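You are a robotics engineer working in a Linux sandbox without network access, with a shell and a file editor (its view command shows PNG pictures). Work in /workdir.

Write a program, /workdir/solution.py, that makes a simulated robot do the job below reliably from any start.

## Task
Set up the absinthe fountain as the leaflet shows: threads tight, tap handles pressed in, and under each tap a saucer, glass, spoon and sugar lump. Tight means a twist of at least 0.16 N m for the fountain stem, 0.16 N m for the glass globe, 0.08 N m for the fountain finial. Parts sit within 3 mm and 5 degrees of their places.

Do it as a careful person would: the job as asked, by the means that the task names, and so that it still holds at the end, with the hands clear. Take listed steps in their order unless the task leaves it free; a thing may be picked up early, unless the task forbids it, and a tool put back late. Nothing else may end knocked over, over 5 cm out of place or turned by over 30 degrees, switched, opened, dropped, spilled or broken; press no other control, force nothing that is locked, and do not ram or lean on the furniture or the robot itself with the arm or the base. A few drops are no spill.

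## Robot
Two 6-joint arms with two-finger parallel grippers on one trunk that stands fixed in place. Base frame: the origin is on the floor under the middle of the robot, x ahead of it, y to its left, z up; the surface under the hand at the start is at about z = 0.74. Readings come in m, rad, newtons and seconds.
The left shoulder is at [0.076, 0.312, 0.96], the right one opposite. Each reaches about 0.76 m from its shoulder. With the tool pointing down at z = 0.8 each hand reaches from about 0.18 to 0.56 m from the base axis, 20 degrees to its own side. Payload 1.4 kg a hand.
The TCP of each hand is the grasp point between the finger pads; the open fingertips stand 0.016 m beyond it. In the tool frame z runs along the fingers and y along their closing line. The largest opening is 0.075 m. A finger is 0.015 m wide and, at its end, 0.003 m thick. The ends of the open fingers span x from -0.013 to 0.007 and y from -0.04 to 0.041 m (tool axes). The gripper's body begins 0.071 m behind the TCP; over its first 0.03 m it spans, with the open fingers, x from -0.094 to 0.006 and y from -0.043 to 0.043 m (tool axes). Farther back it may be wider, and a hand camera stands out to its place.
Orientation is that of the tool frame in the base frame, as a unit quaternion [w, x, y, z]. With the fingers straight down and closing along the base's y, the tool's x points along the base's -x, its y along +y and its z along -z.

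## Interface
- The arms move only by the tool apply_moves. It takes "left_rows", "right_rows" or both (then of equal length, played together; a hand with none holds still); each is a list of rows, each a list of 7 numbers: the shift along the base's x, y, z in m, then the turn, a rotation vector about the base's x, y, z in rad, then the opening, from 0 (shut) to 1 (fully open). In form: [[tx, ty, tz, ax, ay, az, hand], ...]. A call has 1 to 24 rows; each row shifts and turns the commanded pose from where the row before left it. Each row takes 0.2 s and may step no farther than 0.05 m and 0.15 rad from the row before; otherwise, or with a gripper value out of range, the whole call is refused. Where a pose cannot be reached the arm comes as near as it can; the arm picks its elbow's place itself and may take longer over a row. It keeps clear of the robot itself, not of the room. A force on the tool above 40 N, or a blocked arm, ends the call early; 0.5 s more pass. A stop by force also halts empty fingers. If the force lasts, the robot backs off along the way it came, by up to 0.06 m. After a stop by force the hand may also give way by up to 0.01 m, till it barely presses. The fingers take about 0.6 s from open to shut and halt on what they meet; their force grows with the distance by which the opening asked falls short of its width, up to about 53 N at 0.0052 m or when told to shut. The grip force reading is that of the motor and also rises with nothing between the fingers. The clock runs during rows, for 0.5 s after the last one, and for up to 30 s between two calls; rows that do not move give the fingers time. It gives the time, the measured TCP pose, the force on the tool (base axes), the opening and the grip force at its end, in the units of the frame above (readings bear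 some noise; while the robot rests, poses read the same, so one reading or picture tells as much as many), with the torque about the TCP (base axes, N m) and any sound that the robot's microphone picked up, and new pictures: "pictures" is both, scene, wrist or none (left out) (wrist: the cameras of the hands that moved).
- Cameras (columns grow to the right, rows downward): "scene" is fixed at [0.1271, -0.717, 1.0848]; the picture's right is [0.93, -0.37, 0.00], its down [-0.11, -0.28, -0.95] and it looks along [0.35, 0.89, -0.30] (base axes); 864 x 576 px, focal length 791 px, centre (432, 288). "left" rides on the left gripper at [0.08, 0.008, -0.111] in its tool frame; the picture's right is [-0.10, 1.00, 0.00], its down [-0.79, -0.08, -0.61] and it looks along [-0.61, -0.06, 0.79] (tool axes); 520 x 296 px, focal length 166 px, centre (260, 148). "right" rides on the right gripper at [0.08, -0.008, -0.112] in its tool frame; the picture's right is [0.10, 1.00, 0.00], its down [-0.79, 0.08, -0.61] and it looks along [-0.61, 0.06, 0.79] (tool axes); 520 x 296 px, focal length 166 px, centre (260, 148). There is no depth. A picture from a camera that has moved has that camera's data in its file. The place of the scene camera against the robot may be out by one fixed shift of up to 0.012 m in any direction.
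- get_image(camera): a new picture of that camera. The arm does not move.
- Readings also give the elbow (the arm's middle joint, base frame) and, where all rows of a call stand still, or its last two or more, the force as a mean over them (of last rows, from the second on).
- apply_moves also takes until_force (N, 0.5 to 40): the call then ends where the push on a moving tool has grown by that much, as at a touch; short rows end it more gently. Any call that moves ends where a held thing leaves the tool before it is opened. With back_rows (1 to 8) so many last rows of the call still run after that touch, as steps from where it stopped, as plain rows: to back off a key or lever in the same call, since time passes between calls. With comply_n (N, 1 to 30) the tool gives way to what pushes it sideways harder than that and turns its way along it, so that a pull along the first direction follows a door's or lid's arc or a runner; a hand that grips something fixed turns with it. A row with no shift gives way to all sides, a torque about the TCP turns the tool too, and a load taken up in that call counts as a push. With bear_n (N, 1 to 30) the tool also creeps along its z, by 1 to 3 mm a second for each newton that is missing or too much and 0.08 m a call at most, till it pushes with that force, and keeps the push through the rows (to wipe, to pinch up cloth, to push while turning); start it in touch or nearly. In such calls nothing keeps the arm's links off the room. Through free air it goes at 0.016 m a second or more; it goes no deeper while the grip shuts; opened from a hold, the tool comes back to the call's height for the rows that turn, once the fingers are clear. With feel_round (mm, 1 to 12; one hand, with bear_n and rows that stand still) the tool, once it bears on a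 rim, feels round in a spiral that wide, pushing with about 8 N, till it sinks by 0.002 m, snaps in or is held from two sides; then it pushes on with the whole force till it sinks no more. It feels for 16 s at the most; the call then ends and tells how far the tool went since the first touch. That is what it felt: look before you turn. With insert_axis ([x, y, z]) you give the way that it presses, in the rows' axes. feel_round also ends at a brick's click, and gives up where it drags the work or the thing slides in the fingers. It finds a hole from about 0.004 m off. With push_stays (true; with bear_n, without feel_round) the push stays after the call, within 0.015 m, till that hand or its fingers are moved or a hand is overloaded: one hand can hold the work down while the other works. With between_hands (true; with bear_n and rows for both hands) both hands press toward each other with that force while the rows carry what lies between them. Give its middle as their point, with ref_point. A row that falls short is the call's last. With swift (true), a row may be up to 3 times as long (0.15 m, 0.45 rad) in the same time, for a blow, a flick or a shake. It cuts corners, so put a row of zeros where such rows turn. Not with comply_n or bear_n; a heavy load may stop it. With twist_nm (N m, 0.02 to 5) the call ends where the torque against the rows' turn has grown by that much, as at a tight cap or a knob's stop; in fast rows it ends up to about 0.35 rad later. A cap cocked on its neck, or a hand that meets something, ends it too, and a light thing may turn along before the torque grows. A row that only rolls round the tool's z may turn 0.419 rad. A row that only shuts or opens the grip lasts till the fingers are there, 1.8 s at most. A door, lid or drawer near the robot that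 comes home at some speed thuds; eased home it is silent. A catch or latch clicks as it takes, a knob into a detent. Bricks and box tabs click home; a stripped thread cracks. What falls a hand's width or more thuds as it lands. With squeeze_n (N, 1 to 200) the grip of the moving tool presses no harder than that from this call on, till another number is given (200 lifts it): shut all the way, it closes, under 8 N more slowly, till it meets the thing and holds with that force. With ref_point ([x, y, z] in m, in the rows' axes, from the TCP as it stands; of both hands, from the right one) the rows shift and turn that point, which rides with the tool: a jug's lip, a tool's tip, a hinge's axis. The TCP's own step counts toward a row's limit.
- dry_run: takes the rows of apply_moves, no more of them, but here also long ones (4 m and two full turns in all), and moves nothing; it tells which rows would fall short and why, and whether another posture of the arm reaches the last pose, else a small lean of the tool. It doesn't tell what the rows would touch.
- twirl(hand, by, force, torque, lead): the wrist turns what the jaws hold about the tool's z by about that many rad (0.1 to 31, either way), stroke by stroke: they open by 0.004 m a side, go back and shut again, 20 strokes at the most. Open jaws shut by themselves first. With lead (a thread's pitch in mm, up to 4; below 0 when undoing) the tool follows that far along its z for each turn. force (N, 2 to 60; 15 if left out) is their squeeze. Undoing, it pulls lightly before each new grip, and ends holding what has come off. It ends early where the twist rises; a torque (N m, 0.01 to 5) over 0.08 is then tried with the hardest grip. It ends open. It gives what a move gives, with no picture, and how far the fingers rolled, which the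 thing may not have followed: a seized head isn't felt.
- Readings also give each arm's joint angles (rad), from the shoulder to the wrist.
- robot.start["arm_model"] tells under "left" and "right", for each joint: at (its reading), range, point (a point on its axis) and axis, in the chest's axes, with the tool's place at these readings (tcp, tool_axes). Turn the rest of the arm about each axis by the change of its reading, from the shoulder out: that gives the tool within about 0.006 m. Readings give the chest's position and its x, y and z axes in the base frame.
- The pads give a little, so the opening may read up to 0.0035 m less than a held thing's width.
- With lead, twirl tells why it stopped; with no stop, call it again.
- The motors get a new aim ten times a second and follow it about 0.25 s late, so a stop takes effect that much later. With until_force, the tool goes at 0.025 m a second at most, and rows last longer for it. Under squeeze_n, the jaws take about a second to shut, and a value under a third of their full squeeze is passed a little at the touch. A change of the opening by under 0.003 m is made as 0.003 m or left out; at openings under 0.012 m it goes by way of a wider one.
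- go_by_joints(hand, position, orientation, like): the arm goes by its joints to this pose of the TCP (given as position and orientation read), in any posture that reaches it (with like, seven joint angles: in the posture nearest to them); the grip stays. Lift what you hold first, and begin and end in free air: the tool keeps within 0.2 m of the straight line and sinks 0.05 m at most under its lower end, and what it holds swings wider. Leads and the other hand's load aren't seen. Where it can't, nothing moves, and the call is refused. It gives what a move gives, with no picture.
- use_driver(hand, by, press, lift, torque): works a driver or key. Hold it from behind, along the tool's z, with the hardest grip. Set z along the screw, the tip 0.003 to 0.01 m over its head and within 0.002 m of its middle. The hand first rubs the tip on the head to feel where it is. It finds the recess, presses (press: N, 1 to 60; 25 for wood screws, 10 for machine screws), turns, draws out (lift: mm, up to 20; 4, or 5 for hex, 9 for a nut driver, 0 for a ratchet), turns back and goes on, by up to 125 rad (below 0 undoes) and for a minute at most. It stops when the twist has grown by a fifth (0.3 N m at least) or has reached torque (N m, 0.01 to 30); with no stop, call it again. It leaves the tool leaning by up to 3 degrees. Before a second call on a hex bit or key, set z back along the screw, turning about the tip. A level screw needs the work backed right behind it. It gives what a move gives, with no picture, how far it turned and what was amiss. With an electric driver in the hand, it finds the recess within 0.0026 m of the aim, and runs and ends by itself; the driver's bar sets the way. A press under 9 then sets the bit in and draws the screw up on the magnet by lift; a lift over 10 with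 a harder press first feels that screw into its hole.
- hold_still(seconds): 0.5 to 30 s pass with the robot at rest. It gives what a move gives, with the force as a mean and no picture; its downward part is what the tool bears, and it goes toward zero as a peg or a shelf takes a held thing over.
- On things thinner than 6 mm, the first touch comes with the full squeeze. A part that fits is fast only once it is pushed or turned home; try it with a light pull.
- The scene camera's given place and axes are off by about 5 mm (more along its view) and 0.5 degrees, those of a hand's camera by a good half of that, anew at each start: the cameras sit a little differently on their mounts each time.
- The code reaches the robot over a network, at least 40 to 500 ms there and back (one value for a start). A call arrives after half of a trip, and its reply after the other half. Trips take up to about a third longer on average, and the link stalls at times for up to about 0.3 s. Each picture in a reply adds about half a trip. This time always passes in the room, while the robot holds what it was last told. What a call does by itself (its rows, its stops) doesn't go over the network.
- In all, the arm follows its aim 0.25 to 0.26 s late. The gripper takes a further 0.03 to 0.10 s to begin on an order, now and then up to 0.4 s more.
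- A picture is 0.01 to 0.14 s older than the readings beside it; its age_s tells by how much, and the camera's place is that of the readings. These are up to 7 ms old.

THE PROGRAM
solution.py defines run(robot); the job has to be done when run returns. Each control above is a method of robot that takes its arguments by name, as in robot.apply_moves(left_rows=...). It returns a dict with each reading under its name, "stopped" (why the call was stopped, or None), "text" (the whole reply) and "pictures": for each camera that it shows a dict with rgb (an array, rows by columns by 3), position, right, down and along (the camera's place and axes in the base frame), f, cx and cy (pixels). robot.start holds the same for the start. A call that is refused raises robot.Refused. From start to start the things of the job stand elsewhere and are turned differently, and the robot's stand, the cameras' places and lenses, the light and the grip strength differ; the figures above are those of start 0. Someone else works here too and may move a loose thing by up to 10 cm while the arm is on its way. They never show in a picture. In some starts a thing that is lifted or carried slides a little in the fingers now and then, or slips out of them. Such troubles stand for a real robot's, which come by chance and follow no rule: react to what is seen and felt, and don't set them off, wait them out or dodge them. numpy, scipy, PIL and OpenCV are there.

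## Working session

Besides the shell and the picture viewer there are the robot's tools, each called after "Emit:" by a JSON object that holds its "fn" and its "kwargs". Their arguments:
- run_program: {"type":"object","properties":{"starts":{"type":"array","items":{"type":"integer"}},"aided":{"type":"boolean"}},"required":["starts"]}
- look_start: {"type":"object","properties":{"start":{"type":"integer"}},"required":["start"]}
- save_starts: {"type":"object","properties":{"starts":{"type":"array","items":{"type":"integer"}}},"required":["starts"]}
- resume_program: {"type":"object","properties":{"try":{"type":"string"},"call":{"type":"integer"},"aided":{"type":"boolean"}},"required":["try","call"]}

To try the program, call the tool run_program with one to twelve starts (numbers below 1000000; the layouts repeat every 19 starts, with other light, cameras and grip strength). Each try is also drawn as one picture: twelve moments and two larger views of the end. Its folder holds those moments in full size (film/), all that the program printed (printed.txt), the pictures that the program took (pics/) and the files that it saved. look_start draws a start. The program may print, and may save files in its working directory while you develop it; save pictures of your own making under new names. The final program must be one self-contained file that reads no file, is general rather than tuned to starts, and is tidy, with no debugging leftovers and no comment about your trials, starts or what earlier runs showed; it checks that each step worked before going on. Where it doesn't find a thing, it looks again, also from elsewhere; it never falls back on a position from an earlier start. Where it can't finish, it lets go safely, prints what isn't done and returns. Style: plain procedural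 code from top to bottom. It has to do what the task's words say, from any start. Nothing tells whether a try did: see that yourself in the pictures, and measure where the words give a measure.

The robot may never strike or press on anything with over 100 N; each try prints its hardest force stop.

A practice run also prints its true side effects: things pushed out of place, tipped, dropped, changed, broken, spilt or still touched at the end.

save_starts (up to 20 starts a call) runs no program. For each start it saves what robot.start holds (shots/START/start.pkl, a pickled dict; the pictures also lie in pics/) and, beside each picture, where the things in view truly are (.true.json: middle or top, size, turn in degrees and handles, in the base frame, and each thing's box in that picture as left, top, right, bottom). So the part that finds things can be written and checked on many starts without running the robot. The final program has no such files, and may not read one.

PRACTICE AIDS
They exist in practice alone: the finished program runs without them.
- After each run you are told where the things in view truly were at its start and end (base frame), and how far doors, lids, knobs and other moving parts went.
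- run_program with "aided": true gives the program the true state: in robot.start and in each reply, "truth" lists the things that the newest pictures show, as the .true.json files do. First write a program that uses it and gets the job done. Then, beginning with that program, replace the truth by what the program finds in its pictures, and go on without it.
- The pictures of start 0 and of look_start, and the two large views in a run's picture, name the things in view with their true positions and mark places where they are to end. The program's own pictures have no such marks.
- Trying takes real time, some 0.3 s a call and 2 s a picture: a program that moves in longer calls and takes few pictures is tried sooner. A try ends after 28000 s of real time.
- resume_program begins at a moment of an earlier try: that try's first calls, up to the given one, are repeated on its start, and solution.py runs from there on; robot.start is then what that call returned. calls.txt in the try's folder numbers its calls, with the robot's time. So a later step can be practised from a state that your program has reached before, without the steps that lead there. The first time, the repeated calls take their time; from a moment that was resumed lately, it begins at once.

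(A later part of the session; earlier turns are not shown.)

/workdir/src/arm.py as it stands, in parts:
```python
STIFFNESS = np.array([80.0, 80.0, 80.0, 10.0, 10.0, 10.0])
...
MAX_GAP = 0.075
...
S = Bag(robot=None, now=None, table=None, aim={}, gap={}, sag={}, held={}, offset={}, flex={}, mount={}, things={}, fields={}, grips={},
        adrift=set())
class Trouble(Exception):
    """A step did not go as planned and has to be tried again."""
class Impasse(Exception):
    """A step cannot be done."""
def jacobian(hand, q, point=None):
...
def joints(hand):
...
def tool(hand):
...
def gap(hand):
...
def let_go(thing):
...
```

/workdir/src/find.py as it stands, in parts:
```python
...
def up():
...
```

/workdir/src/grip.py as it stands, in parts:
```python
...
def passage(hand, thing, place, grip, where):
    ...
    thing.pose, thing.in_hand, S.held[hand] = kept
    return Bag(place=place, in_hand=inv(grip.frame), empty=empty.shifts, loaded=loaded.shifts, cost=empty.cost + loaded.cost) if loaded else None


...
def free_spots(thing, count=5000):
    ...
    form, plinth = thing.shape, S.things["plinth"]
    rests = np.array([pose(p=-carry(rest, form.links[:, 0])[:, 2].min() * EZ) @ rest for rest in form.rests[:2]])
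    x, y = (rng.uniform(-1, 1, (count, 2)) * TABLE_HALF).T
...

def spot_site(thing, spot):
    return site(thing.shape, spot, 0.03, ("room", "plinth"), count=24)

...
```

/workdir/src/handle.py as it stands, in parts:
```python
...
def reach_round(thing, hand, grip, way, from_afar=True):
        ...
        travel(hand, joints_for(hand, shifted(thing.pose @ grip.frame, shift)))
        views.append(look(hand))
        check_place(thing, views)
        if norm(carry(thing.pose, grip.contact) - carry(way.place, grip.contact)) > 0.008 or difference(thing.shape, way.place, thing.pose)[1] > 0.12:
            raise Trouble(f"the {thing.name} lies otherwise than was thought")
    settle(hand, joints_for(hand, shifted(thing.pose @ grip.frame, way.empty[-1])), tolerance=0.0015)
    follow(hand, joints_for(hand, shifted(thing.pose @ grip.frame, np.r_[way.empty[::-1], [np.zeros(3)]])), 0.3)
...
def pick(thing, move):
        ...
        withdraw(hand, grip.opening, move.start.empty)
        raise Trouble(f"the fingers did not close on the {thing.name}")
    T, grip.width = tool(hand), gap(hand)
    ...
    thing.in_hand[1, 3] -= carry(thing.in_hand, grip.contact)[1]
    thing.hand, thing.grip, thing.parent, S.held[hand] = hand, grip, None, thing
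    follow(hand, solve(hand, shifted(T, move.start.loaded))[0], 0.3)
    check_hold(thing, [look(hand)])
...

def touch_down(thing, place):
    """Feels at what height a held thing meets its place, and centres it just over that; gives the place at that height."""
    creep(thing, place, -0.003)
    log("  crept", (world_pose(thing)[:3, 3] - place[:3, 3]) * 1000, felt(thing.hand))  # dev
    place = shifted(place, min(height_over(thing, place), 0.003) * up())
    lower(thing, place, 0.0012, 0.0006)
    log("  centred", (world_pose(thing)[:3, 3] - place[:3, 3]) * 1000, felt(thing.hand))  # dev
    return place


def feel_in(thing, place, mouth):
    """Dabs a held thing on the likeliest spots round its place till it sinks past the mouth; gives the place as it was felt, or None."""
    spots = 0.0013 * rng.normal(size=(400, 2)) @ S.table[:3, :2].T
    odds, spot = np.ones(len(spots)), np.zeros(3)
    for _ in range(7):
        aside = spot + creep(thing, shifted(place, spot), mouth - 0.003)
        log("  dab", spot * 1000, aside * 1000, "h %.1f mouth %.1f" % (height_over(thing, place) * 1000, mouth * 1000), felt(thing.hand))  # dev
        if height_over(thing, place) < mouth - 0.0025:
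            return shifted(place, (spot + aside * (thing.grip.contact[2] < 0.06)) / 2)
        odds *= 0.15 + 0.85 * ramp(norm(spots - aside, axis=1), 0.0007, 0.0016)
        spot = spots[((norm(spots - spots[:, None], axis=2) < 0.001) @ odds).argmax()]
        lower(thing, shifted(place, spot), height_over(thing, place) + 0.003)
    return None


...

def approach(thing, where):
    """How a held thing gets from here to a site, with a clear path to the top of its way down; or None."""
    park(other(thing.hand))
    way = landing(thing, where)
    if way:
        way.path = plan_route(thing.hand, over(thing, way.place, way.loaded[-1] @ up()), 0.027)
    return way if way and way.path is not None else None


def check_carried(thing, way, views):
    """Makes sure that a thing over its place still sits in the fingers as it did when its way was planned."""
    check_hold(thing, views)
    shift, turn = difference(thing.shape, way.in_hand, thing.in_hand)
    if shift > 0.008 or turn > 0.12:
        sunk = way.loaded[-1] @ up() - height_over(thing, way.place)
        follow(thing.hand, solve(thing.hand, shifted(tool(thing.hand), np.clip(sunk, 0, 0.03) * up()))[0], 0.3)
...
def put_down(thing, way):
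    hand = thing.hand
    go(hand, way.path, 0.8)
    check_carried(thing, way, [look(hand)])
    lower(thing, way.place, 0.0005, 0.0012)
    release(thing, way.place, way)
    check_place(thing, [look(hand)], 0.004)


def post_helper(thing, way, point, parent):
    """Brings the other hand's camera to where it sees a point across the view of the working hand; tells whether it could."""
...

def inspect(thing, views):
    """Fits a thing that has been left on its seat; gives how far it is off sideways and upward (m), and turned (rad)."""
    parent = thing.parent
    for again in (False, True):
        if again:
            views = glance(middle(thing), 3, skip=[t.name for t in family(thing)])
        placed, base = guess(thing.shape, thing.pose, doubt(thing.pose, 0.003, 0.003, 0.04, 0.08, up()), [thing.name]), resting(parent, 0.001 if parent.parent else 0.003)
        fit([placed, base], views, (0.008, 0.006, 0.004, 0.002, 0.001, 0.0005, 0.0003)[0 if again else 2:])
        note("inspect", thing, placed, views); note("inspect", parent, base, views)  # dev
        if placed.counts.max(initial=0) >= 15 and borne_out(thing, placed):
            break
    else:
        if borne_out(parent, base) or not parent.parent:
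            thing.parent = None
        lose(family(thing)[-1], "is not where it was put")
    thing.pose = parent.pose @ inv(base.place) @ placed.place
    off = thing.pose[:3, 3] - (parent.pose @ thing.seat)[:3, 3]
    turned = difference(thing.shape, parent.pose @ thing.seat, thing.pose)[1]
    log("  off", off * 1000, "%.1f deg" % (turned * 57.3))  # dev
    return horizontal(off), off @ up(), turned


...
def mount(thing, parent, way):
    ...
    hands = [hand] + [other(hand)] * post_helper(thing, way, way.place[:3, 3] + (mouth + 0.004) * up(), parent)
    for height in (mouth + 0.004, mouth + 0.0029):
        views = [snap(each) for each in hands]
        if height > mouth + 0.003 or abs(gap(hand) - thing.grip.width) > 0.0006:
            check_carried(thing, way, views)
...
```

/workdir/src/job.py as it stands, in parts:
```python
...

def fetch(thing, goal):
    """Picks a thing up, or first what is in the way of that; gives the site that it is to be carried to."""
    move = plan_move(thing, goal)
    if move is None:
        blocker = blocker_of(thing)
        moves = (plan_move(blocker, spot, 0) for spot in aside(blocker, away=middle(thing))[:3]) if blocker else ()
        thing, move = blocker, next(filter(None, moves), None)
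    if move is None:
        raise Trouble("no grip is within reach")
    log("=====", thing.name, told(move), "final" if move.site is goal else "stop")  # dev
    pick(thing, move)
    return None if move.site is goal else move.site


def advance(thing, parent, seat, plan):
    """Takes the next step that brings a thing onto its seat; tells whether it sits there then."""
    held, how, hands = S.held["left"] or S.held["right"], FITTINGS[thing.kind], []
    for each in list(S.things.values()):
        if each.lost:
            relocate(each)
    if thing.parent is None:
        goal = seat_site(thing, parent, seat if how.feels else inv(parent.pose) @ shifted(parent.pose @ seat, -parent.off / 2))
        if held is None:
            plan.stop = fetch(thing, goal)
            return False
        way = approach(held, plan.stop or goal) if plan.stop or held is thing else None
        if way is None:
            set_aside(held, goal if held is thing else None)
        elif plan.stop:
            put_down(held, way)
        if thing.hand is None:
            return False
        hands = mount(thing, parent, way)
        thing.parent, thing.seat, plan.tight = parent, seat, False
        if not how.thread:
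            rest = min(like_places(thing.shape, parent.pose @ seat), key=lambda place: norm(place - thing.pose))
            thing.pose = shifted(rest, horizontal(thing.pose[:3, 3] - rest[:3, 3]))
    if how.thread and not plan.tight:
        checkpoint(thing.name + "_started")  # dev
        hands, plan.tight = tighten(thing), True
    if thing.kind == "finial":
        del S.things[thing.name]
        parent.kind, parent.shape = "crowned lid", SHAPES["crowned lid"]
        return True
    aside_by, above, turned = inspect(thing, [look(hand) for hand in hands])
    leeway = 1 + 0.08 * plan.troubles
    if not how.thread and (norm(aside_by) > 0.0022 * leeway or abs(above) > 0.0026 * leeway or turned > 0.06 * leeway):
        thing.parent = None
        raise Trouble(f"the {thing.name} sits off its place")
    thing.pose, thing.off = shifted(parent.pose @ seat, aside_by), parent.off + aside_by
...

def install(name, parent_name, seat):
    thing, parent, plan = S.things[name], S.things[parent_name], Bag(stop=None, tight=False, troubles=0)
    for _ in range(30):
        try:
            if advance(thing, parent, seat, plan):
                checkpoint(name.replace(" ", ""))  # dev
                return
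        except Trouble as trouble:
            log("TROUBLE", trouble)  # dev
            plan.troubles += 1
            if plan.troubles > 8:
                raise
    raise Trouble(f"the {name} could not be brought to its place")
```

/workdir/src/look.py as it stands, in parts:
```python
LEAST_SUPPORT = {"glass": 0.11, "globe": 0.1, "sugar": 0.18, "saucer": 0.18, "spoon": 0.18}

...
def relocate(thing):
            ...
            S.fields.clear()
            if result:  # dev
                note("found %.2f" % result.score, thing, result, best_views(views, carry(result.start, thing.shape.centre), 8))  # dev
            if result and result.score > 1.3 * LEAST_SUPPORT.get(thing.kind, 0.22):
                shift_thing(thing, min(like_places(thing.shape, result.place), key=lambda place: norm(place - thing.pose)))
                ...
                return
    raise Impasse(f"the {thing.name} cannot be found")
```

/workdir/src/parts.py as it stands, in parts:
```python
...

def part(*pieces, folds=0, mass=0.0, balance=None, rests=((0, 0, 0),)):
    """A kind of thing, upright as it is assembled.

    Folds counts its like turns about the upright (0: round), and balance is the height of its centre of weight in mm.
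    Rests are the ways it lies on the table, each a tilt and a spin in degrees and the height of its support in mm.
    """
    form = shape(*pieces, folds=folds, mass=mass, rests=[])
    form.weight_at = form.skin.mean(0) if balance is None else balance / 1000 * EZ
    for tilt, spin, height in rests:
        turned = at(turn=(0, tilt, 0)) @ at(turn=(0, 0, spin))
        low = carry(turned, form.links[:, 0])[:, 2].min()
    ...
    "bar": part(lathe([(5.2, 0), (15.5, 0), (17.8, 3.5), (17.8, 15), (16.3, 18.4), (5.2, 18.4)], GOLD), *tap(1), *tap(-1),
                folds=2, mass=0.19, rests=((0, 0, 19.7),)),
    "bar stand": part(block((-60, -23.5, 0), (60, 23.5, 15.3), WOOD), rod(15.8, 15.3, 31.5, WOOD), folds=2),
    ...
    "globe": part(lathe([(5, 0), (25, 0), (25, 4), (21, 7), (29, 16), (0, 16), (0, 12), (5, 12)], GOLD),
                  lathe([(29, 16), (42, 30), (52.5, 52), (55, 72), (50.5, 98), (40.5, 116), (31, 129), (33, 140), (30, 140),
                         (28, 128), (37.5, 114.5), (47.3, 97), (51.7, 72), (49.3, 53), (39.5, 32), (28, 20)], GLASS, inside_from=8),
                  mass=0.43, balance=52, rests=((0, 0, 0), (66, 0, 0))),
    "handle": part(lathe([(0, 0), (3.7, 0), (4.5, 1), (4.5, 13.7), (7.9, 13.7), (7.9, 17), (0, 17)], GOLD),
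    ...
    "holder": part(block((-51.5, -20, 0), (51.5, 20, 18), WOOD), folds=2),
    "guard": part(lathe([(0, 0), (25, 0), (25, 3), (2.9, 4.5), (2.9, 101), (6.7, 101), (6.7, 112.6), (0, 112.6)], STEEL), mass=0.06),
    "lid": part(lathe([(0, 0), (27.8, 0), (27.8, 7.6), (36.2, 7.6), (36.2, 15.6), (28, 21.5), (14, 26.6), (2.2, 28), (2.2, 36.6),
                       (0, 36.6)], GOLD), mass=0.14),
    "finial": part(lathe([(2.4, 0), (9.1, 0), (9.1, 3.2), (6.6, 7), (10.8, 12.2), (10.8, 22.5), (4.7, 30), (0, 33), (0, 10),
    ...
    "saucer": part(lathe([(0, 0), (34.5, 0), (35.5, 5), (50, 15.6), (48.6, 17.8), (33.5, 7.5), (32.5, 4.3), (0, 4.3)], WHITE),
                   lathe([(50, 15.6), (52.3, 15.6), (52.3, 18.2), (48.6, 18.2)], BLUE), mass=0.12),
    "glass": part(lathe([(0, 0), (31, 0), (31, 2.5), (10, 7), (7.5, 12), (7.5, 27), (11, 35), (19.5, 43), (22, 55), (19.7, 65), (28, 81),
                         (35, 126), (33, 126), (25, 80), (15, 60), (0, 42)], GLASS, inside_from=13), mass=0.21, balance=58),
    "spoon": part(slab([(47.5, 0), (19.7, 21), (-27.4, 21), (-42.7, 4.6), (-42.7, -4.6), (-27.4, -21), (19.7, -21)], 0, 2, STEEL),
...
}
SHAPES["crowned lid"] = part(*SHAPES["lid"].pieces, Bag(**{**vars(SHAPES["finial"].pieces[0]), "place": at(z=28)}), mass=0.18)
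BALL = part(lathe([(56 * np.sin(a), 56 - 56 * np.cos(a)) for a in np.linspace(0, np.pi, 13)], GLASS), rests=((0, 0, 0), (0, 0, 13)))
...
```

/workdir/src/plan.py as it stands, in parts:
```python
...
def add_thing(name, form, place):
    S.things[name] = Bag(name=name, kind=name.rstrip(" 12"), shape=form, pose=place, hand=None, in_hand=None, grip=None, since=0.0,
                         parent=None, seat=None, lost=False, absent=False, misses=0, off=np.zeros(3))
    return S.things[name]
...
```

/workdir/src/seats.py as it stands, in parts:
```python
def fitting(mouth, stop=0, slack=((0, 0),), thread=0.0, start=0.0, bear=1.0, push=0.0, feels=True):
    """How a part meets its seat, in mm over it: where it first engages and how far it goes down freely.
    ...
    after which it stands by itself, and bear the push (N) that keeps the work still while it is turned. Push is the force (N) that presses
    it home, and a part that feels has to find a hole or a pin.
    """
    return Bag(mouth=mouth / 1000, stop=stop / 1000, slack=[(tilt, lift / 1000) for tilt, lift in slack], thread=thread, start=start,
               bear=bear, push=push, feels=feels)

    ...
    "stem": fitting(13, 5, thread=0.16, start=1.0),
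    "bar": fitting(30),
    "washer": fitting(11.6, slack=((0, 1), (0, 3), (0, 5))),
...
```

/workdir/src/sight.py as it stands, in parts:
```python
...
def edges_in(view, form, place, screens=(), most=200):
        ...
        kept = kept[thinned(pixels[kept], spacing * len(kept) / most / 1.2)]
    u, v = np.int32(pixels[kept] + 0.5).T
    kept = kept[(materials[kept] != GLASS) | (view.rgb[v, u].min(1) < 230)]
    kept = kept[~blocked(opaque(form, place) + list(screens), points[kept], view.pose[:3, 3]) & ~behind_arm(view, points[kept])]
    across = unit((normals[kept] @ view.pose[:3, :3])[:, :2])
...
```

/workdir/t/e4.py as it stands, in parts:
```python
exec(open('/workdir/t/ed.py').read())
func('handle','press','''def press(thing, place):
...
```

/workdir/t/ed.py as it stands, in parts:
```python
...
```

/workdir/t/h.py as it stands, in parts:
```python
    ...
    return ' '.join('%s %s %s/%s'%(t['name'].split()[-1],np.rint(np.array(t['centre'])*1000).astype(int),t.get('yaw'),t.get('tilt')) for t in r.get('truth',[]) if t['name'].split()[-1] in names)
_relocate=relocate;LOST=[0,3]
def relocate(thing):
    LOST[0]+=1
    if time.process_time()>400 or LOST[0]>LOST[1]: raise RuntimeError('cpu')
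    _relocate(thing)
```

View /workdir/t/a.png

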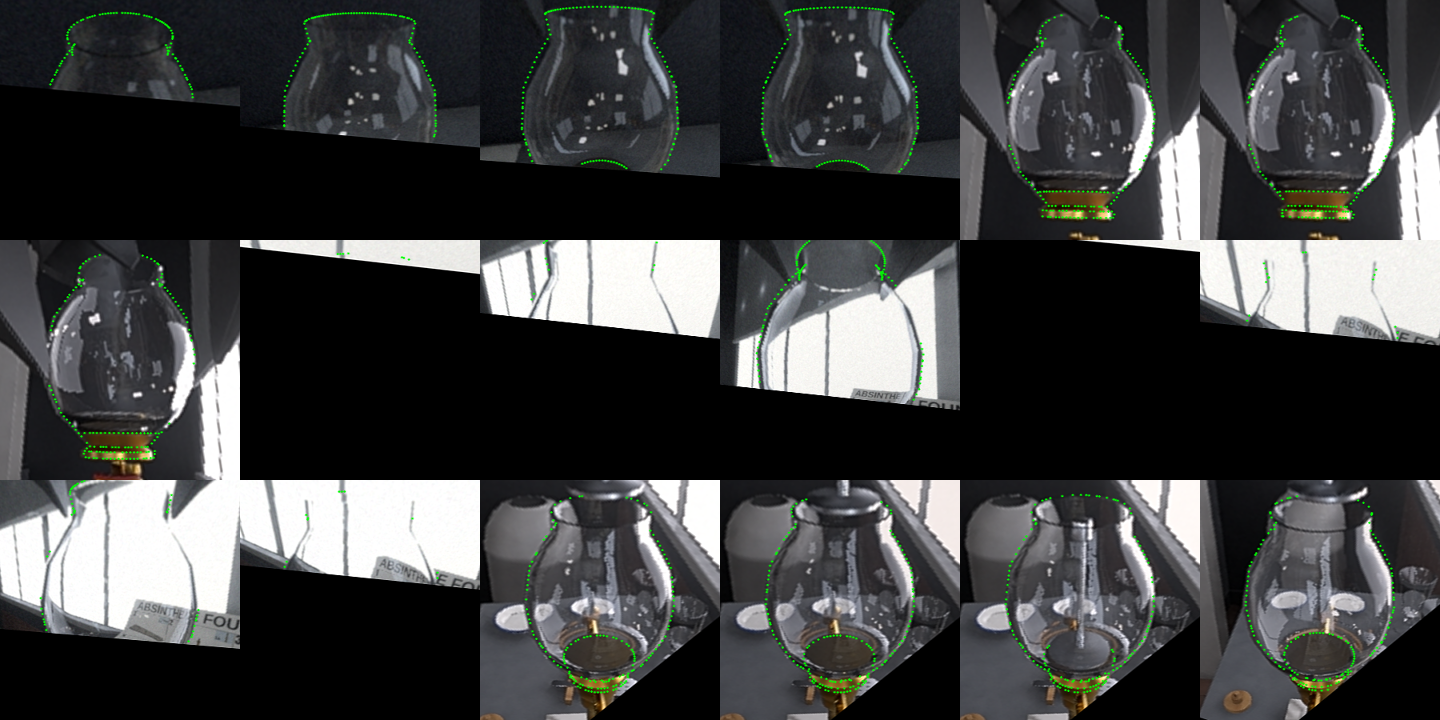

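```bash
cd /workdir; python3 - <<'E'
exec(open('/workdir/t/ed.py').read())
sub('sight',('''    u, v = np.int32(pixels[kept] + 0.5).T
    kept = kept[(materials[kept] != GLASS) | (view.rgb[v, u].min(1) < 230)]
''',''))
sub('parts',("(29, 16), (42, 30), (52.5, 52), (55, 72), (50.5, 98), (40.5, 116), (31, 129), (33, 140), (30, 140),\n                         (28, 128)","(30, 16), (43.5, 30), (53.5, 52), (55.5, 72), (50.5, 98), (40, 116), (31.5, 129), (33, 140), (30, 140),\n                         (28, 128)"))
sub('look',('LEAST_SUPPORT = {"glass": 0.11, "globe": 0.1, "sugar": 0.18, "saucer": 0.18, "spoon": 0.18}','LEAST_SUPPORT = {"glass": 0.155, "globe": 0.155, "saucer": 0.2, "spoon": 0.18}'))
E
sed -i 's/^for GP.*/bench()/' t/gl9.py; python3 t/gl9.py; python3 t/r1.py 029,030,031,032,036,038 globe,glass 40
cat > t/g10.py <<'E'
exec(open('t/dev.py').read())
f,th,V=moment('038_start1',3,None);ghosts();print(f.what,th.name,dpose(f.start,f.place))
goal=seat_site(th,S.things['plinth'],at(118,0,15))
grip=th.grip;grip.frame=inv(th.in_hand)
single=Bag(frames=grip.frame[None],contact=grip.contact[None],width=np.array([grip.width]),opening=np.array([grip.opening]),cost=np.zeros(1))
T=goal.places@grip.frame;q,reach=solve('left',T);ok=reach>0
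print(grip.width,grip.opening,'over',over_table('left',T,np.full(len(T),grip.opening))[ok]*1000,'\nroom',clearance('left',q[ok],np.full(ok.sum(),grip.opening),(th.name,),load=None,partner=False)*1000)
print(hold_table('left',th,goal,single)[:,0][ok])
E
python3 t/g10.py; grep "\] " runs/038_start1/log.txt | head -4
```

```text
own mean [0.11 0.3  1.37] sd [0.97 0.88 0.69] med 1.13 max 2.40 sup [0.23 0.25 0.28]
glance mean [-0.15  0.13  0.89] sd [0.77 0.37 0.46] med 0.89 max 1.23 sup [0.21 0.22 0.27]
displaced sup [0.1  0.19 0.23]
('globe', 'place') 9 sup [0.   0.02 0.26] wrong [0.02 0.1  0.18] moved [2.3 2.9 3.7] ('030_start3', '0')
('globe', 'hold') 2 sup [0.41 0.41 0.41] wrong [0.1  0.12 0.12] moved [2.1 3.2 3.5] ('029_start3', '21')
('globe', 'align') 6 sup [0.28 0.29 0.4 ] wrong [0.11 0.23 0.31] moved [1.5 4.3 5.6] ('032_start3', '11')
('globe', 'inspect') 3 sup [0.3 0.3 0.3] wrong [0.06 0.06 0.06] moved [1.8 2.4 2.5] ('032_start3', '15')
('glass', 'place') 41 sup [0.18 0.21 0.32] wrong [0.12 0.22 0.3 ] moved [2.1 4.6 5.5] ('036_start3', '48')
('glass', 'hold') 34 sup [0.23 0.26 0.34] wrong [0.08 0.16 0.17] moved [1.1 2.6 4. ] ('038_start13', '51')
('glass', 'align') 41 sup [0.23 0.29 0.34] wrong [0.08 0.14 0.2 ] moved [1.5 2.5 3.8] ('038_start13', '52')
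('glass', 'inspect') 41 sup [0.22 0.24 0.3 ] wrong [0.07 0.14 0.28] moved [1.2 2.4 4.2] ('036_start5', '64')
hold saucer 1 d[-1.4  1.1 -0.7] r[-0.43 -0.15  0.25]
0.0039 0.0125999999595806 over [20.074 20.053 20.044 20.046 20.06  20.084 20.118 22.074 22.053 22.044 22.046 22.06  22.084 22.118] 
room [ -5.791 -13.466 -13.724  -2.78   -0.187  -0.187  -0.187  -3.796 -11.588 -11.753  -2.144   1.813   1.813   1.813]
[  inf   inf   inf   inf   inf   inf   inf   inf   inf   inf   inf 1.378 1.375 1.374]
    0 ===== saucer 1 left c3.2 at [ 0.  48.  15.9] w5/13 p35/36 to [484.1 100.4 752.1] final
    8   [0] place saucer 1 d[0.1 0.4 0.3] r[0.  0.2 -0. ] sup [50] [134]
   11   [1] place saucer 1 d[0. -0.1 0.1] r[-0.  0.1 -0. ] sup [51 14] [128 136]
   16   [2] place saucer 1 d[0.1 -0.1 0.2] r[0.  0.1 -0. ] sup [47 13 13] [135 137 129]
```

```bash
cd /workdir; sed -n '/^def edge_scan/,$p' src/find.py; sed -n '/^def snap/,/^def [a-z_]*(/p;/^def place_view/,/^def [a-z_]*(/p' src/calib.py
```

```text
def edge_scan(form, rest, views, low, high, skip=()):
    """Likely places of a shape on the table, going by its edges."""
    step = np.clip(form.size / 10, 0.002, 0.004)
    xs, ys = grid_over(low, high, step)
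    yaws = yaws_of(form, rest, 2.5 * step)
    scores, weights = np.zeros((2, len(yaws), len(ys), len(xs)), np.float32)
    tiles = [(rows, columns) for rows in np.array_split(np.arange(len(ys)), int(np.ptp(ys) / 0.075) + 1)
             for columns in np.array_split(np.arange(len(xs)), int(np.ptp(xs) / 0.075) + 1)]
    centres = [carry(on_table(xs[c].mean(), ys[r].mean(), 0, rest), form.centre) for r, c in tiles]
    chosen = [best_views(views, centre, 7) for centre in centres]
    for view in views:
        own = [tile for tile, some in zip(tiles, chosen) if any(v is view for v in some)]
        for (rows, columns), k in product(own, range(len(yaws))):
            x, y = xs[columns], ys[rows]
            shifts = np.stack(np.meshgrid(x - x.mean(), y - y.mean()), -1) @ S.table[:3, :2].T
            score, weight = edge_scores(view, form, on_table(x.mean(), y.mean(), yaws[k], rest), shifts)
            scores[k][np.ix_(rows, columns)] += score
            weights[k][np.ix_(rows, columns)] += weight
    return best_cells(scores / (weights + 4000), yaws, xs, ys, rest, min(form.size / 2, 0.02), 5)


def best_views(views, point, count):
    """Near pictures that show a point from different sides."""
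    shown = [v for v in views if in_picture(v, *project(v, point), 12) and not behind_hand(v, point)[0]]
    ways = np.array([v.pose[:3, 3] - point for v in shown]).reshape(-1, 3)
    cost, chosen = np.log(norm(ways, axis=1)), []
    if "leaflet" in S.things and shown:
        cost += 2 * blocked(opaque(SHAPES["leaflet"], S.things["leaflet"].pose, -0.005), point + ways, point)
    for _ in range(min(count, len(shown))):
        k = cost.argmin()
        chosen.append(shown[k])
        cost += 0.4 * np.exp((unit(ways) @ unit(ways[k]) - 1) / 0.05)
        cost[k] = np.inf
    return chosen


def paint_agreement(form, place, views, skip=(), hand=None):
    """The share of a shape's visible skin that has the right colour in the pictures."""
    shares, weights = [0.5], [1e-3]
    for view in views:
        seen = place if hand is None else view.tools[hand] @ place
        points, eye = carry(seen, form.skin), view.pose[:3, 3]
        facing = (unit(eye - points) * (form.normals @ seen[:3, :3].T)).sum(1)
        kept = np.nonzero((facing > 0.4) & in_picture(view, *project(view, points)) & np.isin(form.paints, (GOLD, WOOD, RED, WHITE)))[0]
        kept = kept[::len(kept) // 120 + 1]
        screens = opaque(form, seen) + screens_before(view, carry(seen, form.centre), form.size, skip)
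        kept = kept[~blocked(screens, points[kept], eye) & ~behind_arm(view, points[kept])]
        for material in set(form.paints[kept]):
            own = kept[form.paints[kept] == material]
            shares.append(likeness(view, lookup(view.rgb, project(view, points[own])[0][None])[0].astype(np.float32), material).mean())
            weights.append(len(own))
    return np.average(shares, weights=weights)


def intrusion(form, place, skip):
    """How deep a shape at a place would lie in the known things."""
    points = carry(place, form.skin[::3])
    if any(t.shape is form and t.name not in skip and not t.lost and norm(middle(t) - carry(place, form.centre)) < 0.7 * form.size for t in S.things.values()):
        return form.size
    return max(-room_for(points, 0.0, skip), 0)


def confirm(form, start, views, skip=(), shift=0.008):
    """Fits a shape that rests on the table to the pictures, and scores how well it explains them."""
    views = best_views(views, carry(start, form.centre), 8)
    ranges = [r for r in (0.008, 0.006, 0.004, 0.003, 0.002) if r <= shift] + [0.001, 0.0005]
    result = fit([guess(form, start, doubt(start, shift, 0.0015, 0.01 if start[:3, 2] @ up() > 0.99 else 0.03, 0.3, up()), skip)], views, ranges)
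    result.paint = paint_agreement(form, result.place, views, skip)
    result.score = result.support * (1 if GLASS in form.paints else 0.5 + result.paint) * ramp(intrusion(form, result.place, skip), 0.012, 0.005)
    return result


def find_table(views):
    """Finds the table's outline in a picture from above that is put together from the views."""
    xs, ys = grid_over((0.05, -0.7), (0.98, 1.15), 0.004)
    layers = []
    for view in views:
        seen, depth = level_warp(view, np.dstack([np.log(view.rgb * view.balance + 10), open_view(view)]), xs, ys, 0)
        layers.append(np.where((seen[..., 3:] > 0.99) & (np.abs(depth[..., None] - 0.3) < 0.25), seen[..., :3], 9).astype(np.float16))
    layers = np.sort(layers, 0)
    top = np.float32(np.take_along_axis(layers, (layers < 9).sum(0, keepdims=True) // 2, 0)[0])
    change = top - np.median(top[(np.abs(ys + 0.1) < 0.2)][:, np.abs(xs - 0.5) < 0.2], (0, 1))
    like = np.float32(np.exp(-change.var(2) / 0.04 ** 2 - change.mean(2) ** 2 / 0.5 ** 2))
    beyond = (np.abs(np.stack(np.meshgrid(*grid_over(-TABLE_HALF - 0.12, TABLE_HALF + 0.12, 0.004)), -1)) - TABLE_HALF).max(-1)
    mask = np.float32(-np.sign(beyond) * (np.abs(beyond) < 0.018))
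    yaws = rad(np.arange(-10, 10.1, 0.5))
    turns = [cv2.getRotationMatrix2D((mask.shape[1] / 2, mask.shape[0] / 2), -np.degrees(yaw), 1) for yaw in yaws]
    scores = np.array([cv2.filter2D(like, -1, cv2.warpAffine(mask, turn, mask.shape[::-1]), borderType=cv2.BORDER_CONSTANT) for turn in turns])
    start = best_cells(scores, yaws, xs, ys, np.eye(4), 0.05, 1)[0][1]
    S.table = fit([guess(TABLE, start, doubt(start, 0.01, 0.01, 0.02, 0.02))], views, (0.01, 0.008, 0.006, 0.004, 0.003, 0.002, 0.001, 0.001)).place


def search(kind, views, low, high, skip=(), thorough=False):
    """The best fit of a kind of thing within a part of the table, or None."""
    form = SHAPES[kind]
    scan = edge_scan if thorough or kind in ("glass", "guard", "sugar", "globe") else paint_scan
    sought = BALL if kind == "globe" else form
    proposals = sorted((p for rest in sought.rests for p in scan(sought, rest, views, low, high, skip)), key=lambda p: -p[0])
    starts = [start for value, start in proposals if value > 0.5 * proposals[0][0] and intrusion(sought, start, skip) < 0.02][:4]
    results = sorted((confirm(sought, start, views, skip) for start in starts), key=lambda r: -r.score)
    if results and any(rest[2, 2] < 0.9 for rest in form.rests):
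        spots = [carry(inv(S.table) @ r.place, sought.centre)[:2] for r in results[:1 + (sought is BALL)]]
        results = [] if sought is BALL else results
        for spot, rest in product(spots, form.rests):
            near = edge_scan(form, rest, views, spot - form.size / 4, spot + form.size / 4, skip)
            results += [confirm(form, start, views, skip, 0.004) for value, start in near[:2] if value > 0.7 * near[0][0]]
    return max(results, key=lambda r: r.score, default=None)


def level_table(views):
    """Sets the table's plane by the heights at which the things on it are seen."""
    rows = []
    for thing in [t for t in S.things.values() if t.kind in ("plinth", "saucer", "lid", "dish", "holder", "rack", "washer stand", "bar stand", "guard")]:
        result = fit([guess(thing.shape, thing.pose, doubt(thing.pose, 0.004, 0.005, 0.01, 0.03, up()), [thing.name])],
                     best_views(views, middle(thing), 12), (0.003, 0.002, 0.001, 0.0005))
        thing.pose = result.place
        x, y, z = carry(inv(S.table), result.place[:3, 3])
        rows.append(np.array([1, x, y, z]) / np.sqrt(result.spread[5, 5] + 0.0005 ** 2))
    rows = np.r_[rows, np.diag([100, 200, 200, 0])]
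    lift, along_x, along_y = np.linalg.lstsq(rows[:, :3], rows[:, 3])[0]
    S.table = S.table @ pose(rot([along_y, -along_x, 0]), (0, 0, lift))
def snap(hand):
    """A new picture of a hand's camera, with all that is needed to place it."""
    picture = S.robot.get_image(camera=hand)["pictures"][hand]
    view = Bag(hand=hand, rgb=np.asarray(picture["rgb"], np.uint8), f=picture["f"], read=read_joints(hand), gap=gap(hand),
               centre=np.array([picture["cx"], picture["cy"]]) - 0.5, torque=borne_torque(hand),
               time=S.now["clock"], gaps={h: gap(h) for h in HANDS}, facing=read_joints(other(hand)),
               facing_torque=borne_torque(other(hand)))
    place_view(view)
    prepare(view)
    return view


def place_view(view, play=0.0):
def place_view(view, play=0.0):
    view.q = view.read + S.offset[view.hand] + S.flex[view.hand] * view.torque + play
    view.tool = fk(view.hand, view.q)
    view.pose = view.tool @ S.mount[view.hand]
    partner = other(view.hand)
    q = view.facing + S.offset[partner] + S.flex[partner] * view.facing_torque
    view.tools = {view.hand: view.tool, partner: fk(partner, q)}
    view.arm = np.c_[arm_balls(partner, q, 0), RADII][np.r_[:ARM_COUNT, -7:0]]


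def project(view, points):
```

```bash
cd /workdir; cat t/mk.py; python3 - <<'E'
exec(open('/workdir/t/ed.py').read())
# ---- falls
sub('parts',('''rests=((0, 0, 0),)):
''','''rests=((0, 0, 0),), falls=()):
'''),
('''each a tilt and a spin in degrees and the height of its support in mm.
''','''each a tilt and a spin in degrees and the height of its support in mm.
    Falls are the tilts at which it may lie only after it has been dropped.
'''),
('''    for tilt, spin, height in rests:
''','''    for tilt, spin, height in [*rests, *[(tilt, 90, 0) for tilt in falls]]:
'''),
("mass=mass, rests=[])","mass=mass, rests=[], usual=len(rests))"),
("rests=((0, 0, 19.7),))","rests=((0, 0, 19.7),), falls=(43, 90, 180))"),
("rests=((0, 0, 0), (66, 0, 0)))","rests=((0, 0, 0), (66, 0, 0)), falls=(110, 180))"),
("STEEL), mass=0.06),","STEEL), mass=0.06,\n                  falls=(99.5,)),"),
("GOLD), mass=0.14),","GOLD), mass=0.14, falls=(150,)),"),
("BLUE), mass=0.12),","BLUE), mass=0.12, falls=(180,)),"),
("mass=0.21, balance=58),","mass=0.21, balance=58,\n                  falls=(88.2, 180)),"),
("at(z=28)}), mass=0.18)","at(z=28)}), mass=0.18,\n                             falls=(126,))"))
func('find','search','''def search(kind, views, low, high, skip=(), thorough=False):
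    """The best fit of a kind of thing within a part of the table, or None."""
    form = SHAPES[kind]
    scan = edge_scan if thorough or kind in ("glass", "guard", "sugar", "globe") else paint_scan
    sought, rests = BALL if kind == "globe" else form, form.rests[:None if thorough else form.usual]
    proposals = sorted((p for rest in (BALL.rests if sought is BALL else rests) for p in scan(sought, rest, views, low, high, skip)), key=lambda p: -p[0])
    starts = [start for value, start in proposals if value > 0.5 * proposals[0][0] and intrusion(sought, start, skip) < 0.02][:4 + 3 * thorough]
    results = sorted((confirm(sought, start, views, skip) for start in starts), key=lambda r: -r.score)
    if results and any(rest[2, 2] < 0.9 for rest in rests):
        spots = [carry(inv(S.table) @ r.place, sought.centre)[:2] for r in results[:1 + (sought is BALL)]]
        results = [] if sought is BALL else results
        for spot, rest in product(spots, rests):
            near = edge_scan(form, rest, views, spot - form.size / 4, spot + form.size / 4, skip)
            results += [confirm(form, start, views, skip, 0.004) for value, start in near[:2] if value > 0.7 * near[0][0]]
    return max(results, key=lambda r: r.score, default=None)
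''')
sub('grip',("@ rest for rest in form.rests[:2]])","@ rest for rest in form.rests[:2 if thing.hand or thing.pose[2, 2] < 0.9 else form.usual]])"),
('''    return site(thing.shape, spot, 0.03, ("room", "plinth"), count=24)''','''    return site(thing.shape, spot, 0.03, ("room", "plinth"), slack=[(0, 0), (0, 0.003), (0, 0.007)][:3 if thing.hand else 1])'''),
("in_hand=inv(grip.frame), empty=empty.shifts,","in_hand=inv(grip.frame), origin=where.origin, empty=empty.shifts,"))
sub('plan',("misses=0, off=np.zeros(3))","done=False, misses=0, off=np.zeros(3))"))
sub('look',('LEAST_SUPPORT = {"glass": 0.155, "globe": 0.155,','LEAST_SUPPORT = {"glass": 0.155, "globe": 0.155, "guard": 0.18,'),
('''    raise Impasse(f"the {thing.name} cannot be found")''','''    thing.lost, thing.absent = False, True'''))
sub('handle',('''        raise Trouble(f"the fingers did not close on the {thing.name}")''','''        lose(thing, "was not between the fingers")'''),
("    thing.hand, thing.grip, thing.parent, S.held[hand] = hand, grip, None, thing\n","    thing.hand, thing.grip, thing.planned, thing.parent, thing.done, S.held[hand] = hand, grip, move.end, None, False, thing\n"),
('''    way = landing(thing, where)
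    if way:
''','''    way = landing(thing, where)
    if not way and norm(thing.planned.origin - where.origin) < 0.002 and not has_slid(thing, thing.planned, 0.5):
        way = thing.planned
    if way:
'''),
('''def approach(''','''def has_slid(thing, way, leeway=1.0):
    """Whether a held thing sits otherwise in the fingers than it did when its way was planned."""
    shift, turn = difference(thing.shape, way.in_hand, thing.in_hand)
    return shift > 0.008 * leeway or turn > 0.12 * leeway


def approach('''),
('''    """Makes sure that a thing over its place still sits in the fingers as it did when its way was planned."""
    check_hold(thing, views)
    shift, turn = difference(thing.shape, way.in_hand, thing.in_hand)
    if shift > 0.008 or turn > 0.12:
''','''    check_hold(thing, views)
    if has_slid(thing, way):
'''),
('''    release(thing, way.place, way)
    check_place(''','''    release(thing, way.place, way)
    thing.pose = shifted(thing.pose, ((way.origin - way.place[:3, 3]) @ up()) * up())
    check_place('''))
func('handle','touch_down','''def touch_down(thing, place):
    """Feels at what height a held thing meets its place, and centres it there; gives the place at that height.

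    The arm gives way at a slant as it hands over a weight, so a heavy thing is set down anew till it lands in the middle.
    """
    creep(thing, place, -0.003)
    log("  crept", (world_pose(thing)[:3, 3] - place[:3, 3]) * 1000, felt(thing.hand))  # dev
    place = shifted(place, min(height_over(thing, place), 0.003) * up())
    q, weight = over(thing, place, 0.0), 9.81 * thing.shape.mass * (thing.shape.mass > 0.1)
    J = jacobian(thing.hand, q, place[:3, 3])[3:]
    slant = J / STIFFNESS @ J[2]
    lead = 0.0012 * horizontal(slant) / slant[2] * (weight > 0)
    for _ in range(4):
        lower(thing, shifted(place, lead), 0.0012, 0.0006)
        log("  centred", (world_pose(thing)[:3, 3] - place[:3, 3]) * 1000, felt(thing.hand))  # dev
        if weight:
            follow(thing.hand, q, 0.25, weight, carry(place, thing.shape.weight_at))
        miss = horizontal(world_pose(thing)[:3, 3] - place[:3, 3])
        log("  landed", miss * 1000)  # dev
        if norm(miss) < 0.001:
            break
        lead -= 0.6 * miss * (weight > 0)
    return place
''')
func('handle','inspect','''def inspect(thing, views):
    """Fits a thing that has been left on its seat, from more sides if in doubt; gives how far it is off sideways and upward (m), and turned (rad)."""
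    parent, seen = thing.parent, True
    for again in (False, True):
        if again:
            views = views[-3:] + glance(middle(thing), 3, skip=[t.name for t in S.things.values() if t in family(thing) or thing in family(t)])
        placed, base = guess(thing.shape, thing.pose, doubt(thing.pose, 0.003, 0.003, 0.04, 0.08, up()), [thing.name]), resting(parent, 0.001 if parent.parent else 0.003)
        fit([placed, base], views, (0.008, 0.006, 0.004, 0.002, 0.001, 0.0005, 0.0003)[2 * seen:])
        note("inspect", thing, placed, views); note("inspect", parent, base, views)  # dev
        seen, place = int(placed.counts.max(initial=0) >= 15 and borne_out(thing, placed)), parent.pose @ inv(base.place) @ placed.place
        off, turned = place[:3, 3] - (parent.pose @ thing.seat)[:3, 3], difference(thing.shape, parent.pose @ thing.seat, place)[1]
        log("  off", off * 1000, "%.1f deg" % (turned * 57.3))  # dev
        if seen and norm(off) < 0.0018 and turned < 0.04 and (thing.kind != "glass" or len(views) > 2):
            break
    if not seen:
        if borne_out(parent, base) or not parent.parent:
            thing.parent, thing.done = None, False
        lose(family(thing)[-1], "is not where it was put")
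    shift_thing(thing, place)
    return horizontal(off), off @ up(), turned
''')
func('job','fetch','''def fetch(thing, goal):
    """Picks a thing up, or first what lies on it or in the way; gives the spot that this is to be carried to, if not to the goal."""
    burden = max((t for t in S.things.values() if thing in family(t)[1:]), key=lambda t: len(family(t)), default=None)
    move = None if burden else plan_move(thing, goal)
    if move is None:
        blocker = burden or blocker_of(thing)
        moves = (plan_move(blocker, spot, 0) for spot in aside(blocker, away=middle(thing))[:3]) if blocker else ()
        thing, move = blocker, next(filter(None, moves), None)
    if move is None:
        raise Trouble("no grip is within reach")
    log("=====", thing.name, told(move), "final" if move.site is goal else "stop")  # dev
    pick(thing, move)
    return None if move.site is goal else move.site


def check_seat(thing, views, leeway):
    """Makes sure by sight that a thing sits at its place."""
    parent, how = thing.parent, FITTINGS[thing.kind]
    aside_by, above, turned = inspect(thing, views)
    faults = [max(norm(aside_by), 0.9 * norm(aside_by + parent.off) * (not how.feels)) / 0.0022, abs(above) / 0.003, turned / how.turn]
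    if not how.thread and max(faults) > leeway:
        thing.parent, thing.done = None, False
        raise Trouble(f"the {thing.name} sits off its place")
    shift_thing(thing, shifted(parent.pose @ thing.seat, aside_by))
    thing.off, thing.done = parent.off + aside_by, True
''')
func('job','advance','''def advance(thing, parent, seat, plan):
    """Takes the next step that brings a thing onto its seat."""
    held, how, hands = S.held["left"] or S.held["right"], FITTINGS[thing.kind], []
    for each in list(S.things.values()):
        needed = each is thing or each in family(parent)
        if each.lost or each.absent and needed:
            relocate(each)
        if each.absent and needed:
            raise Impasse(f"the {each.name} cannot be found")
    if thing.parent is None:
        goal = seat_site(thing, parent, seat if how.feels else inv(parent.pose) @ shifted(parent.pose @ seat, -parent.off / 2))
        if held is None:
            plan.stop = fetch(thing, goal)
            return
        way = approach(held, plan.stop or goal) if plan.stop or held is thing else None
        if way is None:
            set_aside(held, goal if held is thing else None)
        elif plan.stop:
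            put_down(held, way)
        if thing.hand is None:
            return
        hands = mount(thing, parent, way)
        thing.parent, thing.seat, plan.tight = parent, seat, False
        if not how.thread:
            rest = min(like_places(thing.shape, parent.pose @ seat), key=lambda place: norm(place - thing.pose))
            thing.pose = shifted(rest, horizontal(thing.pose[:3, 3] - rest[:3, 3]))
    if how.thread and not plan.tight:
        checkpoint(thing.name + "_started")  # dev
        hands, plan.tight = tighten(thing), True
    if thing.kind == "finial":
        thing.done, parent.kind, parent.shape = True, "crowned lid", SHAPES["crowned lid"]
        del S.things[thing.name]
    else:
        check_seat(thing, [look(hand) for hand in hands], 1 + 0.08 * plan.troubles)
''')
func('job','install','''def install(name, parent_name, seat):
    thing, parent, plan = S.things[name], S.things[parent_name], Bag(stop=None, tight=False, troubles=0)
    for _ in range(40):
        try:
            advance(thing, parent, seat, plan)
        except Trouble as trouble:
            log("TROUBLE", trouble)  # dev
            plan.troubles += 1
            if plan.troubles > 10:
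                raise
        if thing.done:
            checkpoint(name.replace(" ", ""))  # dev
            return
    raise Trouble(f"the {name} could not be brought to its place")


def undone():
    return [step for step in STEPS if step[0] in S.things and not S.things[step[0]].done]


def review():
    """Looks the place settings over once more; a part that has been shifted counts as not done."""
    for number in "12":
        setting = [S.things[f"{kind} {number}"] for kind in ("saucer", "glass", "spoon", "sugar")]
        views = glance(middle(setting[1]) + 0.03 * up(), 4, skip=[t.name for t in setting])
        try:
            for thing in setting:
                check_seat(thing, views, 1.2)
        except Trouble as trouble:
            log("REVIEW", trouble)  # dev
            for thing in setting:
                thing.done &= all(t.done for t in family(thing)[:-1]) and family(thing)[-1].kind == "plinth"


def leave():
    """Puts down what the hands still hold, and takes them clear of the work."""
    for hand in HANDS:
        try:
            if S.held[hand]:
                set_aside(S.held[hand])
        except (Trouble, S.robot.Refused):
            let_down(hand)
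    for hand in HANDS:
        try:
            park(hand)
        except (Trouble, S.robot.Refused) as trouble:
            print(f"The {hand} hand is not at rest: {trouble}.")


def run(robot):
    begin(robot)
    try:
        take_stock(survey())
        for _ in range(3):
            while undone():
                install(*undone()[0])
            review()
            if not undone():
                break
    except (Trouble, Impasse, robot.Refused) as trouble:
        print(f"Stopped: {trouble}.")
    leave()
    missing = [step[0] for step in (undone() if "plinth" in S.things else STEPS)]
    print("Not done: " + ", ".join(missing) + "." if missing else "The fountain is set up.")
''')
sub('handle',('''def post_helper(''','''def let_down(hand):
    """Lowers what a hand holds till it rests on something, and lets go of it there."""
    for _ in range(60):
        T = tool(hand)
        if not S.held[hand] or held_back(hand, np.zeros(3))[2] < -0.008:
            break
        send(hand, [motor_aim(hand, solve(hand, shifted(T, -depth * up()))[0]) for depth in (0.004, 0.008, 0.012)])
    if S.held[hand]:
        let_go(S.held[hand])
    withdraw(hand, min(gap(hand) + 0.015, MAX_GAP), np.outer((0.02, 0.04), unit(0.3 * up() - tool(hand)[:3, 2])))


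def post_helper('''))
sub('seats',("push=0.0, feels=True):","push=0.0, feels=True, turn=0.06):"),("it home, and a part that feels has to find a hole or a pin.","it home, a part that feels has to find a hole or a pin, and turn is how askew (rad) it may sit."),
("push=push, feels=feels)","push=push, feels=feels, turn=turn)"),('"bar": fitting(30),','"bar": fitting(30, turn=0.04),'))
sub('look',('''            if result:  # dev
                note("found %.2f" % result.score, thing, result, best_views(views, carry(result.start, thing.shape.centre), 8))  # dev
''','''            result and note("found %.2f" % result.score, thing, result, best_views(views, carry(result.start, thing.shape.centre), 8))  # dev
'''))
E
grep -n "Bag\b" src/kin.py src/solid.py | head -3; python3 -c "
from types import SimpleNamespace as B
import numpy as np
a=B(name='a',p=np.eye(4));b=B(name='b',p=np.eye(4));print(a in [b,a])"
```

```text
import sys
parts=["import os\nos.environ['OPENBLAS_NUM_THREADS']='1'\n"]+[open(f'/workdir/src/{m}.py').read().strip('\n') for m in open('/workdir/src/ORDER').read().split()]
parts+=[open('/workdir/t/'+f).read() for f in sys.argv[1:]]
open('/workdir/solution.py','w').write('\n\n\n'.join(parts)+'\n')
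src/solid.py:41:    return Bag(planes=None, place=place, material=material, solid=solid, links=links, skin=mesh[1:].reshape(-1, 6),
src/solid.py:62:    return Bag(planes=np.unique(body.equations.round(6), axis=0), place=place, material=material, solid=solid, links=links,
src/solid.py:121:    return Bag(pieces=pieces, links=np.float32(links), tangents=np.float32(tangents.transpose(1, 2, 0)).copy(), crease=crease, materials=np.array(materials), skin=skin[few, :3],
True
```

```bash
cd /workdir; python3 - <<'E'
exec(open('/workdir/t/ed.py').read())
sub('job',('''        try:
            for thing in setting:
                check_seat(thing, views, 1.2)
        except Trouble as trouble:
            log("REVIEW", trouble)  # dev
            for thing in setting:
                thing.done &= all(t.done for t in family(thing)[:-1]) and family(thing)[-1].kind == "plinth"
''','''        for thing in setting:
            try:
                check_seat(thing, views, 1.2)
            except Trouble as trouble:
                log("REVIEW", trouble)  # dev
                thing.done = False
                break
'''),
('''    for each in list(S.things.values()):
        needed''','''    if held is None:
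        watch()
    for each in list(S.things.values()):
        needed'''))
sub('handle',('''        views.append(look(hand))
        check_place(thing, views)
''','''        views.append(look(hand))
        if len(views) == 1:
            watch()
        check_place(thing, views)
'''),
('''    go(hand, way.path, 0.8)
    check_carried(thing, way, [look(hand)])
''','''    go(hand, way.path, 0.8)
    check_carried(thing, way, [look(hand)])
    watch()
'''),
('''    for height in (mouth + 0.004, mouth + 0.0029):
''','''    watch()
    for height in (mouth + 0.004, mouth + 0.0029):
'''))
sub('/workdir/t/h.py',('''def run(robot):
''','''whole=run;WATCH=[]
def watch():
    r=S.robot.get_image(camera='scene');p=dict(r['pictures']['scene']);p['rgb']=cv2.imencode('.jpg',np.asarray(p['rgb'],np.uint8),[cv2.IMWRITE_JPEG_QUALITY,95])[1];os.makedirs('watch',exist_ok=True)
    pickle.dump(dict(picture=p,truth=r.get('truth'),clock=S.now['clock'],q={h:joints(h) for h in HANDS},gaps={h:gap(h) for h in HANDS},table=S.table,things={n:{k:v for k,v in t.items() if k not in('planned','grip')} for n,t in things_state().items()}),open('watch/%03d.pkl'%len(WATCH),'wb'));WATCH.append(1)
def run(robot):
'''),("LOST=[0,3]","LOST=[0,8]"),("process_time()>400","process_time()>700"))
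E
cat > t/x25.py <<'E'
_survey=survey
def survey():
    V=_survey();log('survey done cpu %.0f'%time.process_time())
    pickle.dump([{a:(cv2.imencode('.png',b)[1] if a in('rgb','mask') else b) for a,b in v.__dict__.items()} for v in V],open('views.pkl','wb'));return V
_stock=take_stock
def take_stock(V): _stock(V);checkpoint('stock')
_print=print
def print(*a,**k):
    if 'file' not in k: log(*a)
    _print(*a,**k)
def main(robot):
    whole(Counted(robot));checkpoint('end')
E
cat t/f2.py | cut -c1-250
```

```text
exec(open('/workdir/t/dev.py').read())
DEBUG=len(sys.argv)>2
NAMES={'marble plinth':'plinth','tap bar':'bar','rubber washer':'washer','ice guard':'guard','fountain lid':'lid','bistro saucer':'saucer','absinthe glass':'glass','absinthe spoon':'spoon','sugar lump':'sugar','fountain stem':'stem','glass globe':'gl
ORD=['plinth','leaflet','saucer 1','saucer 2','holder','bar','bar stand','rack','washer','washer stand','lid','stem','dish','finial','handle 1','handle 2','spoon 1','spoon 2','globe','glass 1','glass 2','guard','sugar 1','sugar 2']
for s in eval(sys.argv[1]):
    load(s);V=upgrade(S.views);S.table=pose(rot([0.0,0.015,0]),(0,0,0.743));find_table(V);out=[];t0=time.time()
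    for n in ORD:
        k=n.rstrip(' 12');t=time.time();low,high=-TABLE_HALF-.02,TABLE_HALF+.02
        if k=='sugar': c=carry(inv(S.table),S.things['dish'].pose[:3,3])[:2];low,high=c-.03,c+.03
        r=search(k,V,low,high)
        if not r or r.score<.15: out.append((n,None));continue
        th=add_thing(n,SHAPES[k],r.place)
        out.append((n,r,time.time()-t))
        if k in('plinth','dish'): level_table(V)
    tr=[(NAMES[t['name']],np.array(t['centre'])) for t in truth(s) if t['name'] in NAMES]
    P=[];Q=[]
    for n,t in S.things.items():
        c=[p for k,p in tr if k==t.kind]
        if c:
            p=min(c,key=lambda p:norm(p-middle(t)));t.true=p
            if norm(p-middle(t))<.04: P.append(middle(t));Q.append(p)
    P,Q=np.array(P),np.array(Q);Rr=Rotation.align_vectors(Q-Q.mean(0),P-P.mean(0))[0]
    print('start',s,'%.0fs'%(time.time()-t0),' '.join('%2d'%(o[1].score*100) if o[1] else '--' for o in out))
    print('   heights',[(n[:3],round(1000*carry(inv(S.table),t.pose[:3,3])[2],1)) for n,t in S.things.items() if t.kind in ('plinth','saucer','lid','dish','holder','rack','guard','glass','leaflet')].__repr__().replace('np.float64','').replace("'",'')
    for o in out:
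        if o[1] is None: continue
        n,r,dt=o;t=S.things[n];e=norm((Rr.apply(middle(t)-P.mean(0))+Q.mean(0)-t.true)[:2])*1000 if hasattr(t,'true') else -1
        if DEBUG or e>4: print('   %-12s sup%.2f p%.2f sc%.2f err %.0f  %.1fs'%(n,r.support,r.paint,r.score,e,dt),(carry(inv(S.table),middle(t))*1000).round())
    sys.stdout.flush()
    pickle.dump((S.table,{n:t.pose for n,t in S.things.items()}),open(f'/workdir/t/found{s}.pkl','wb'))
```

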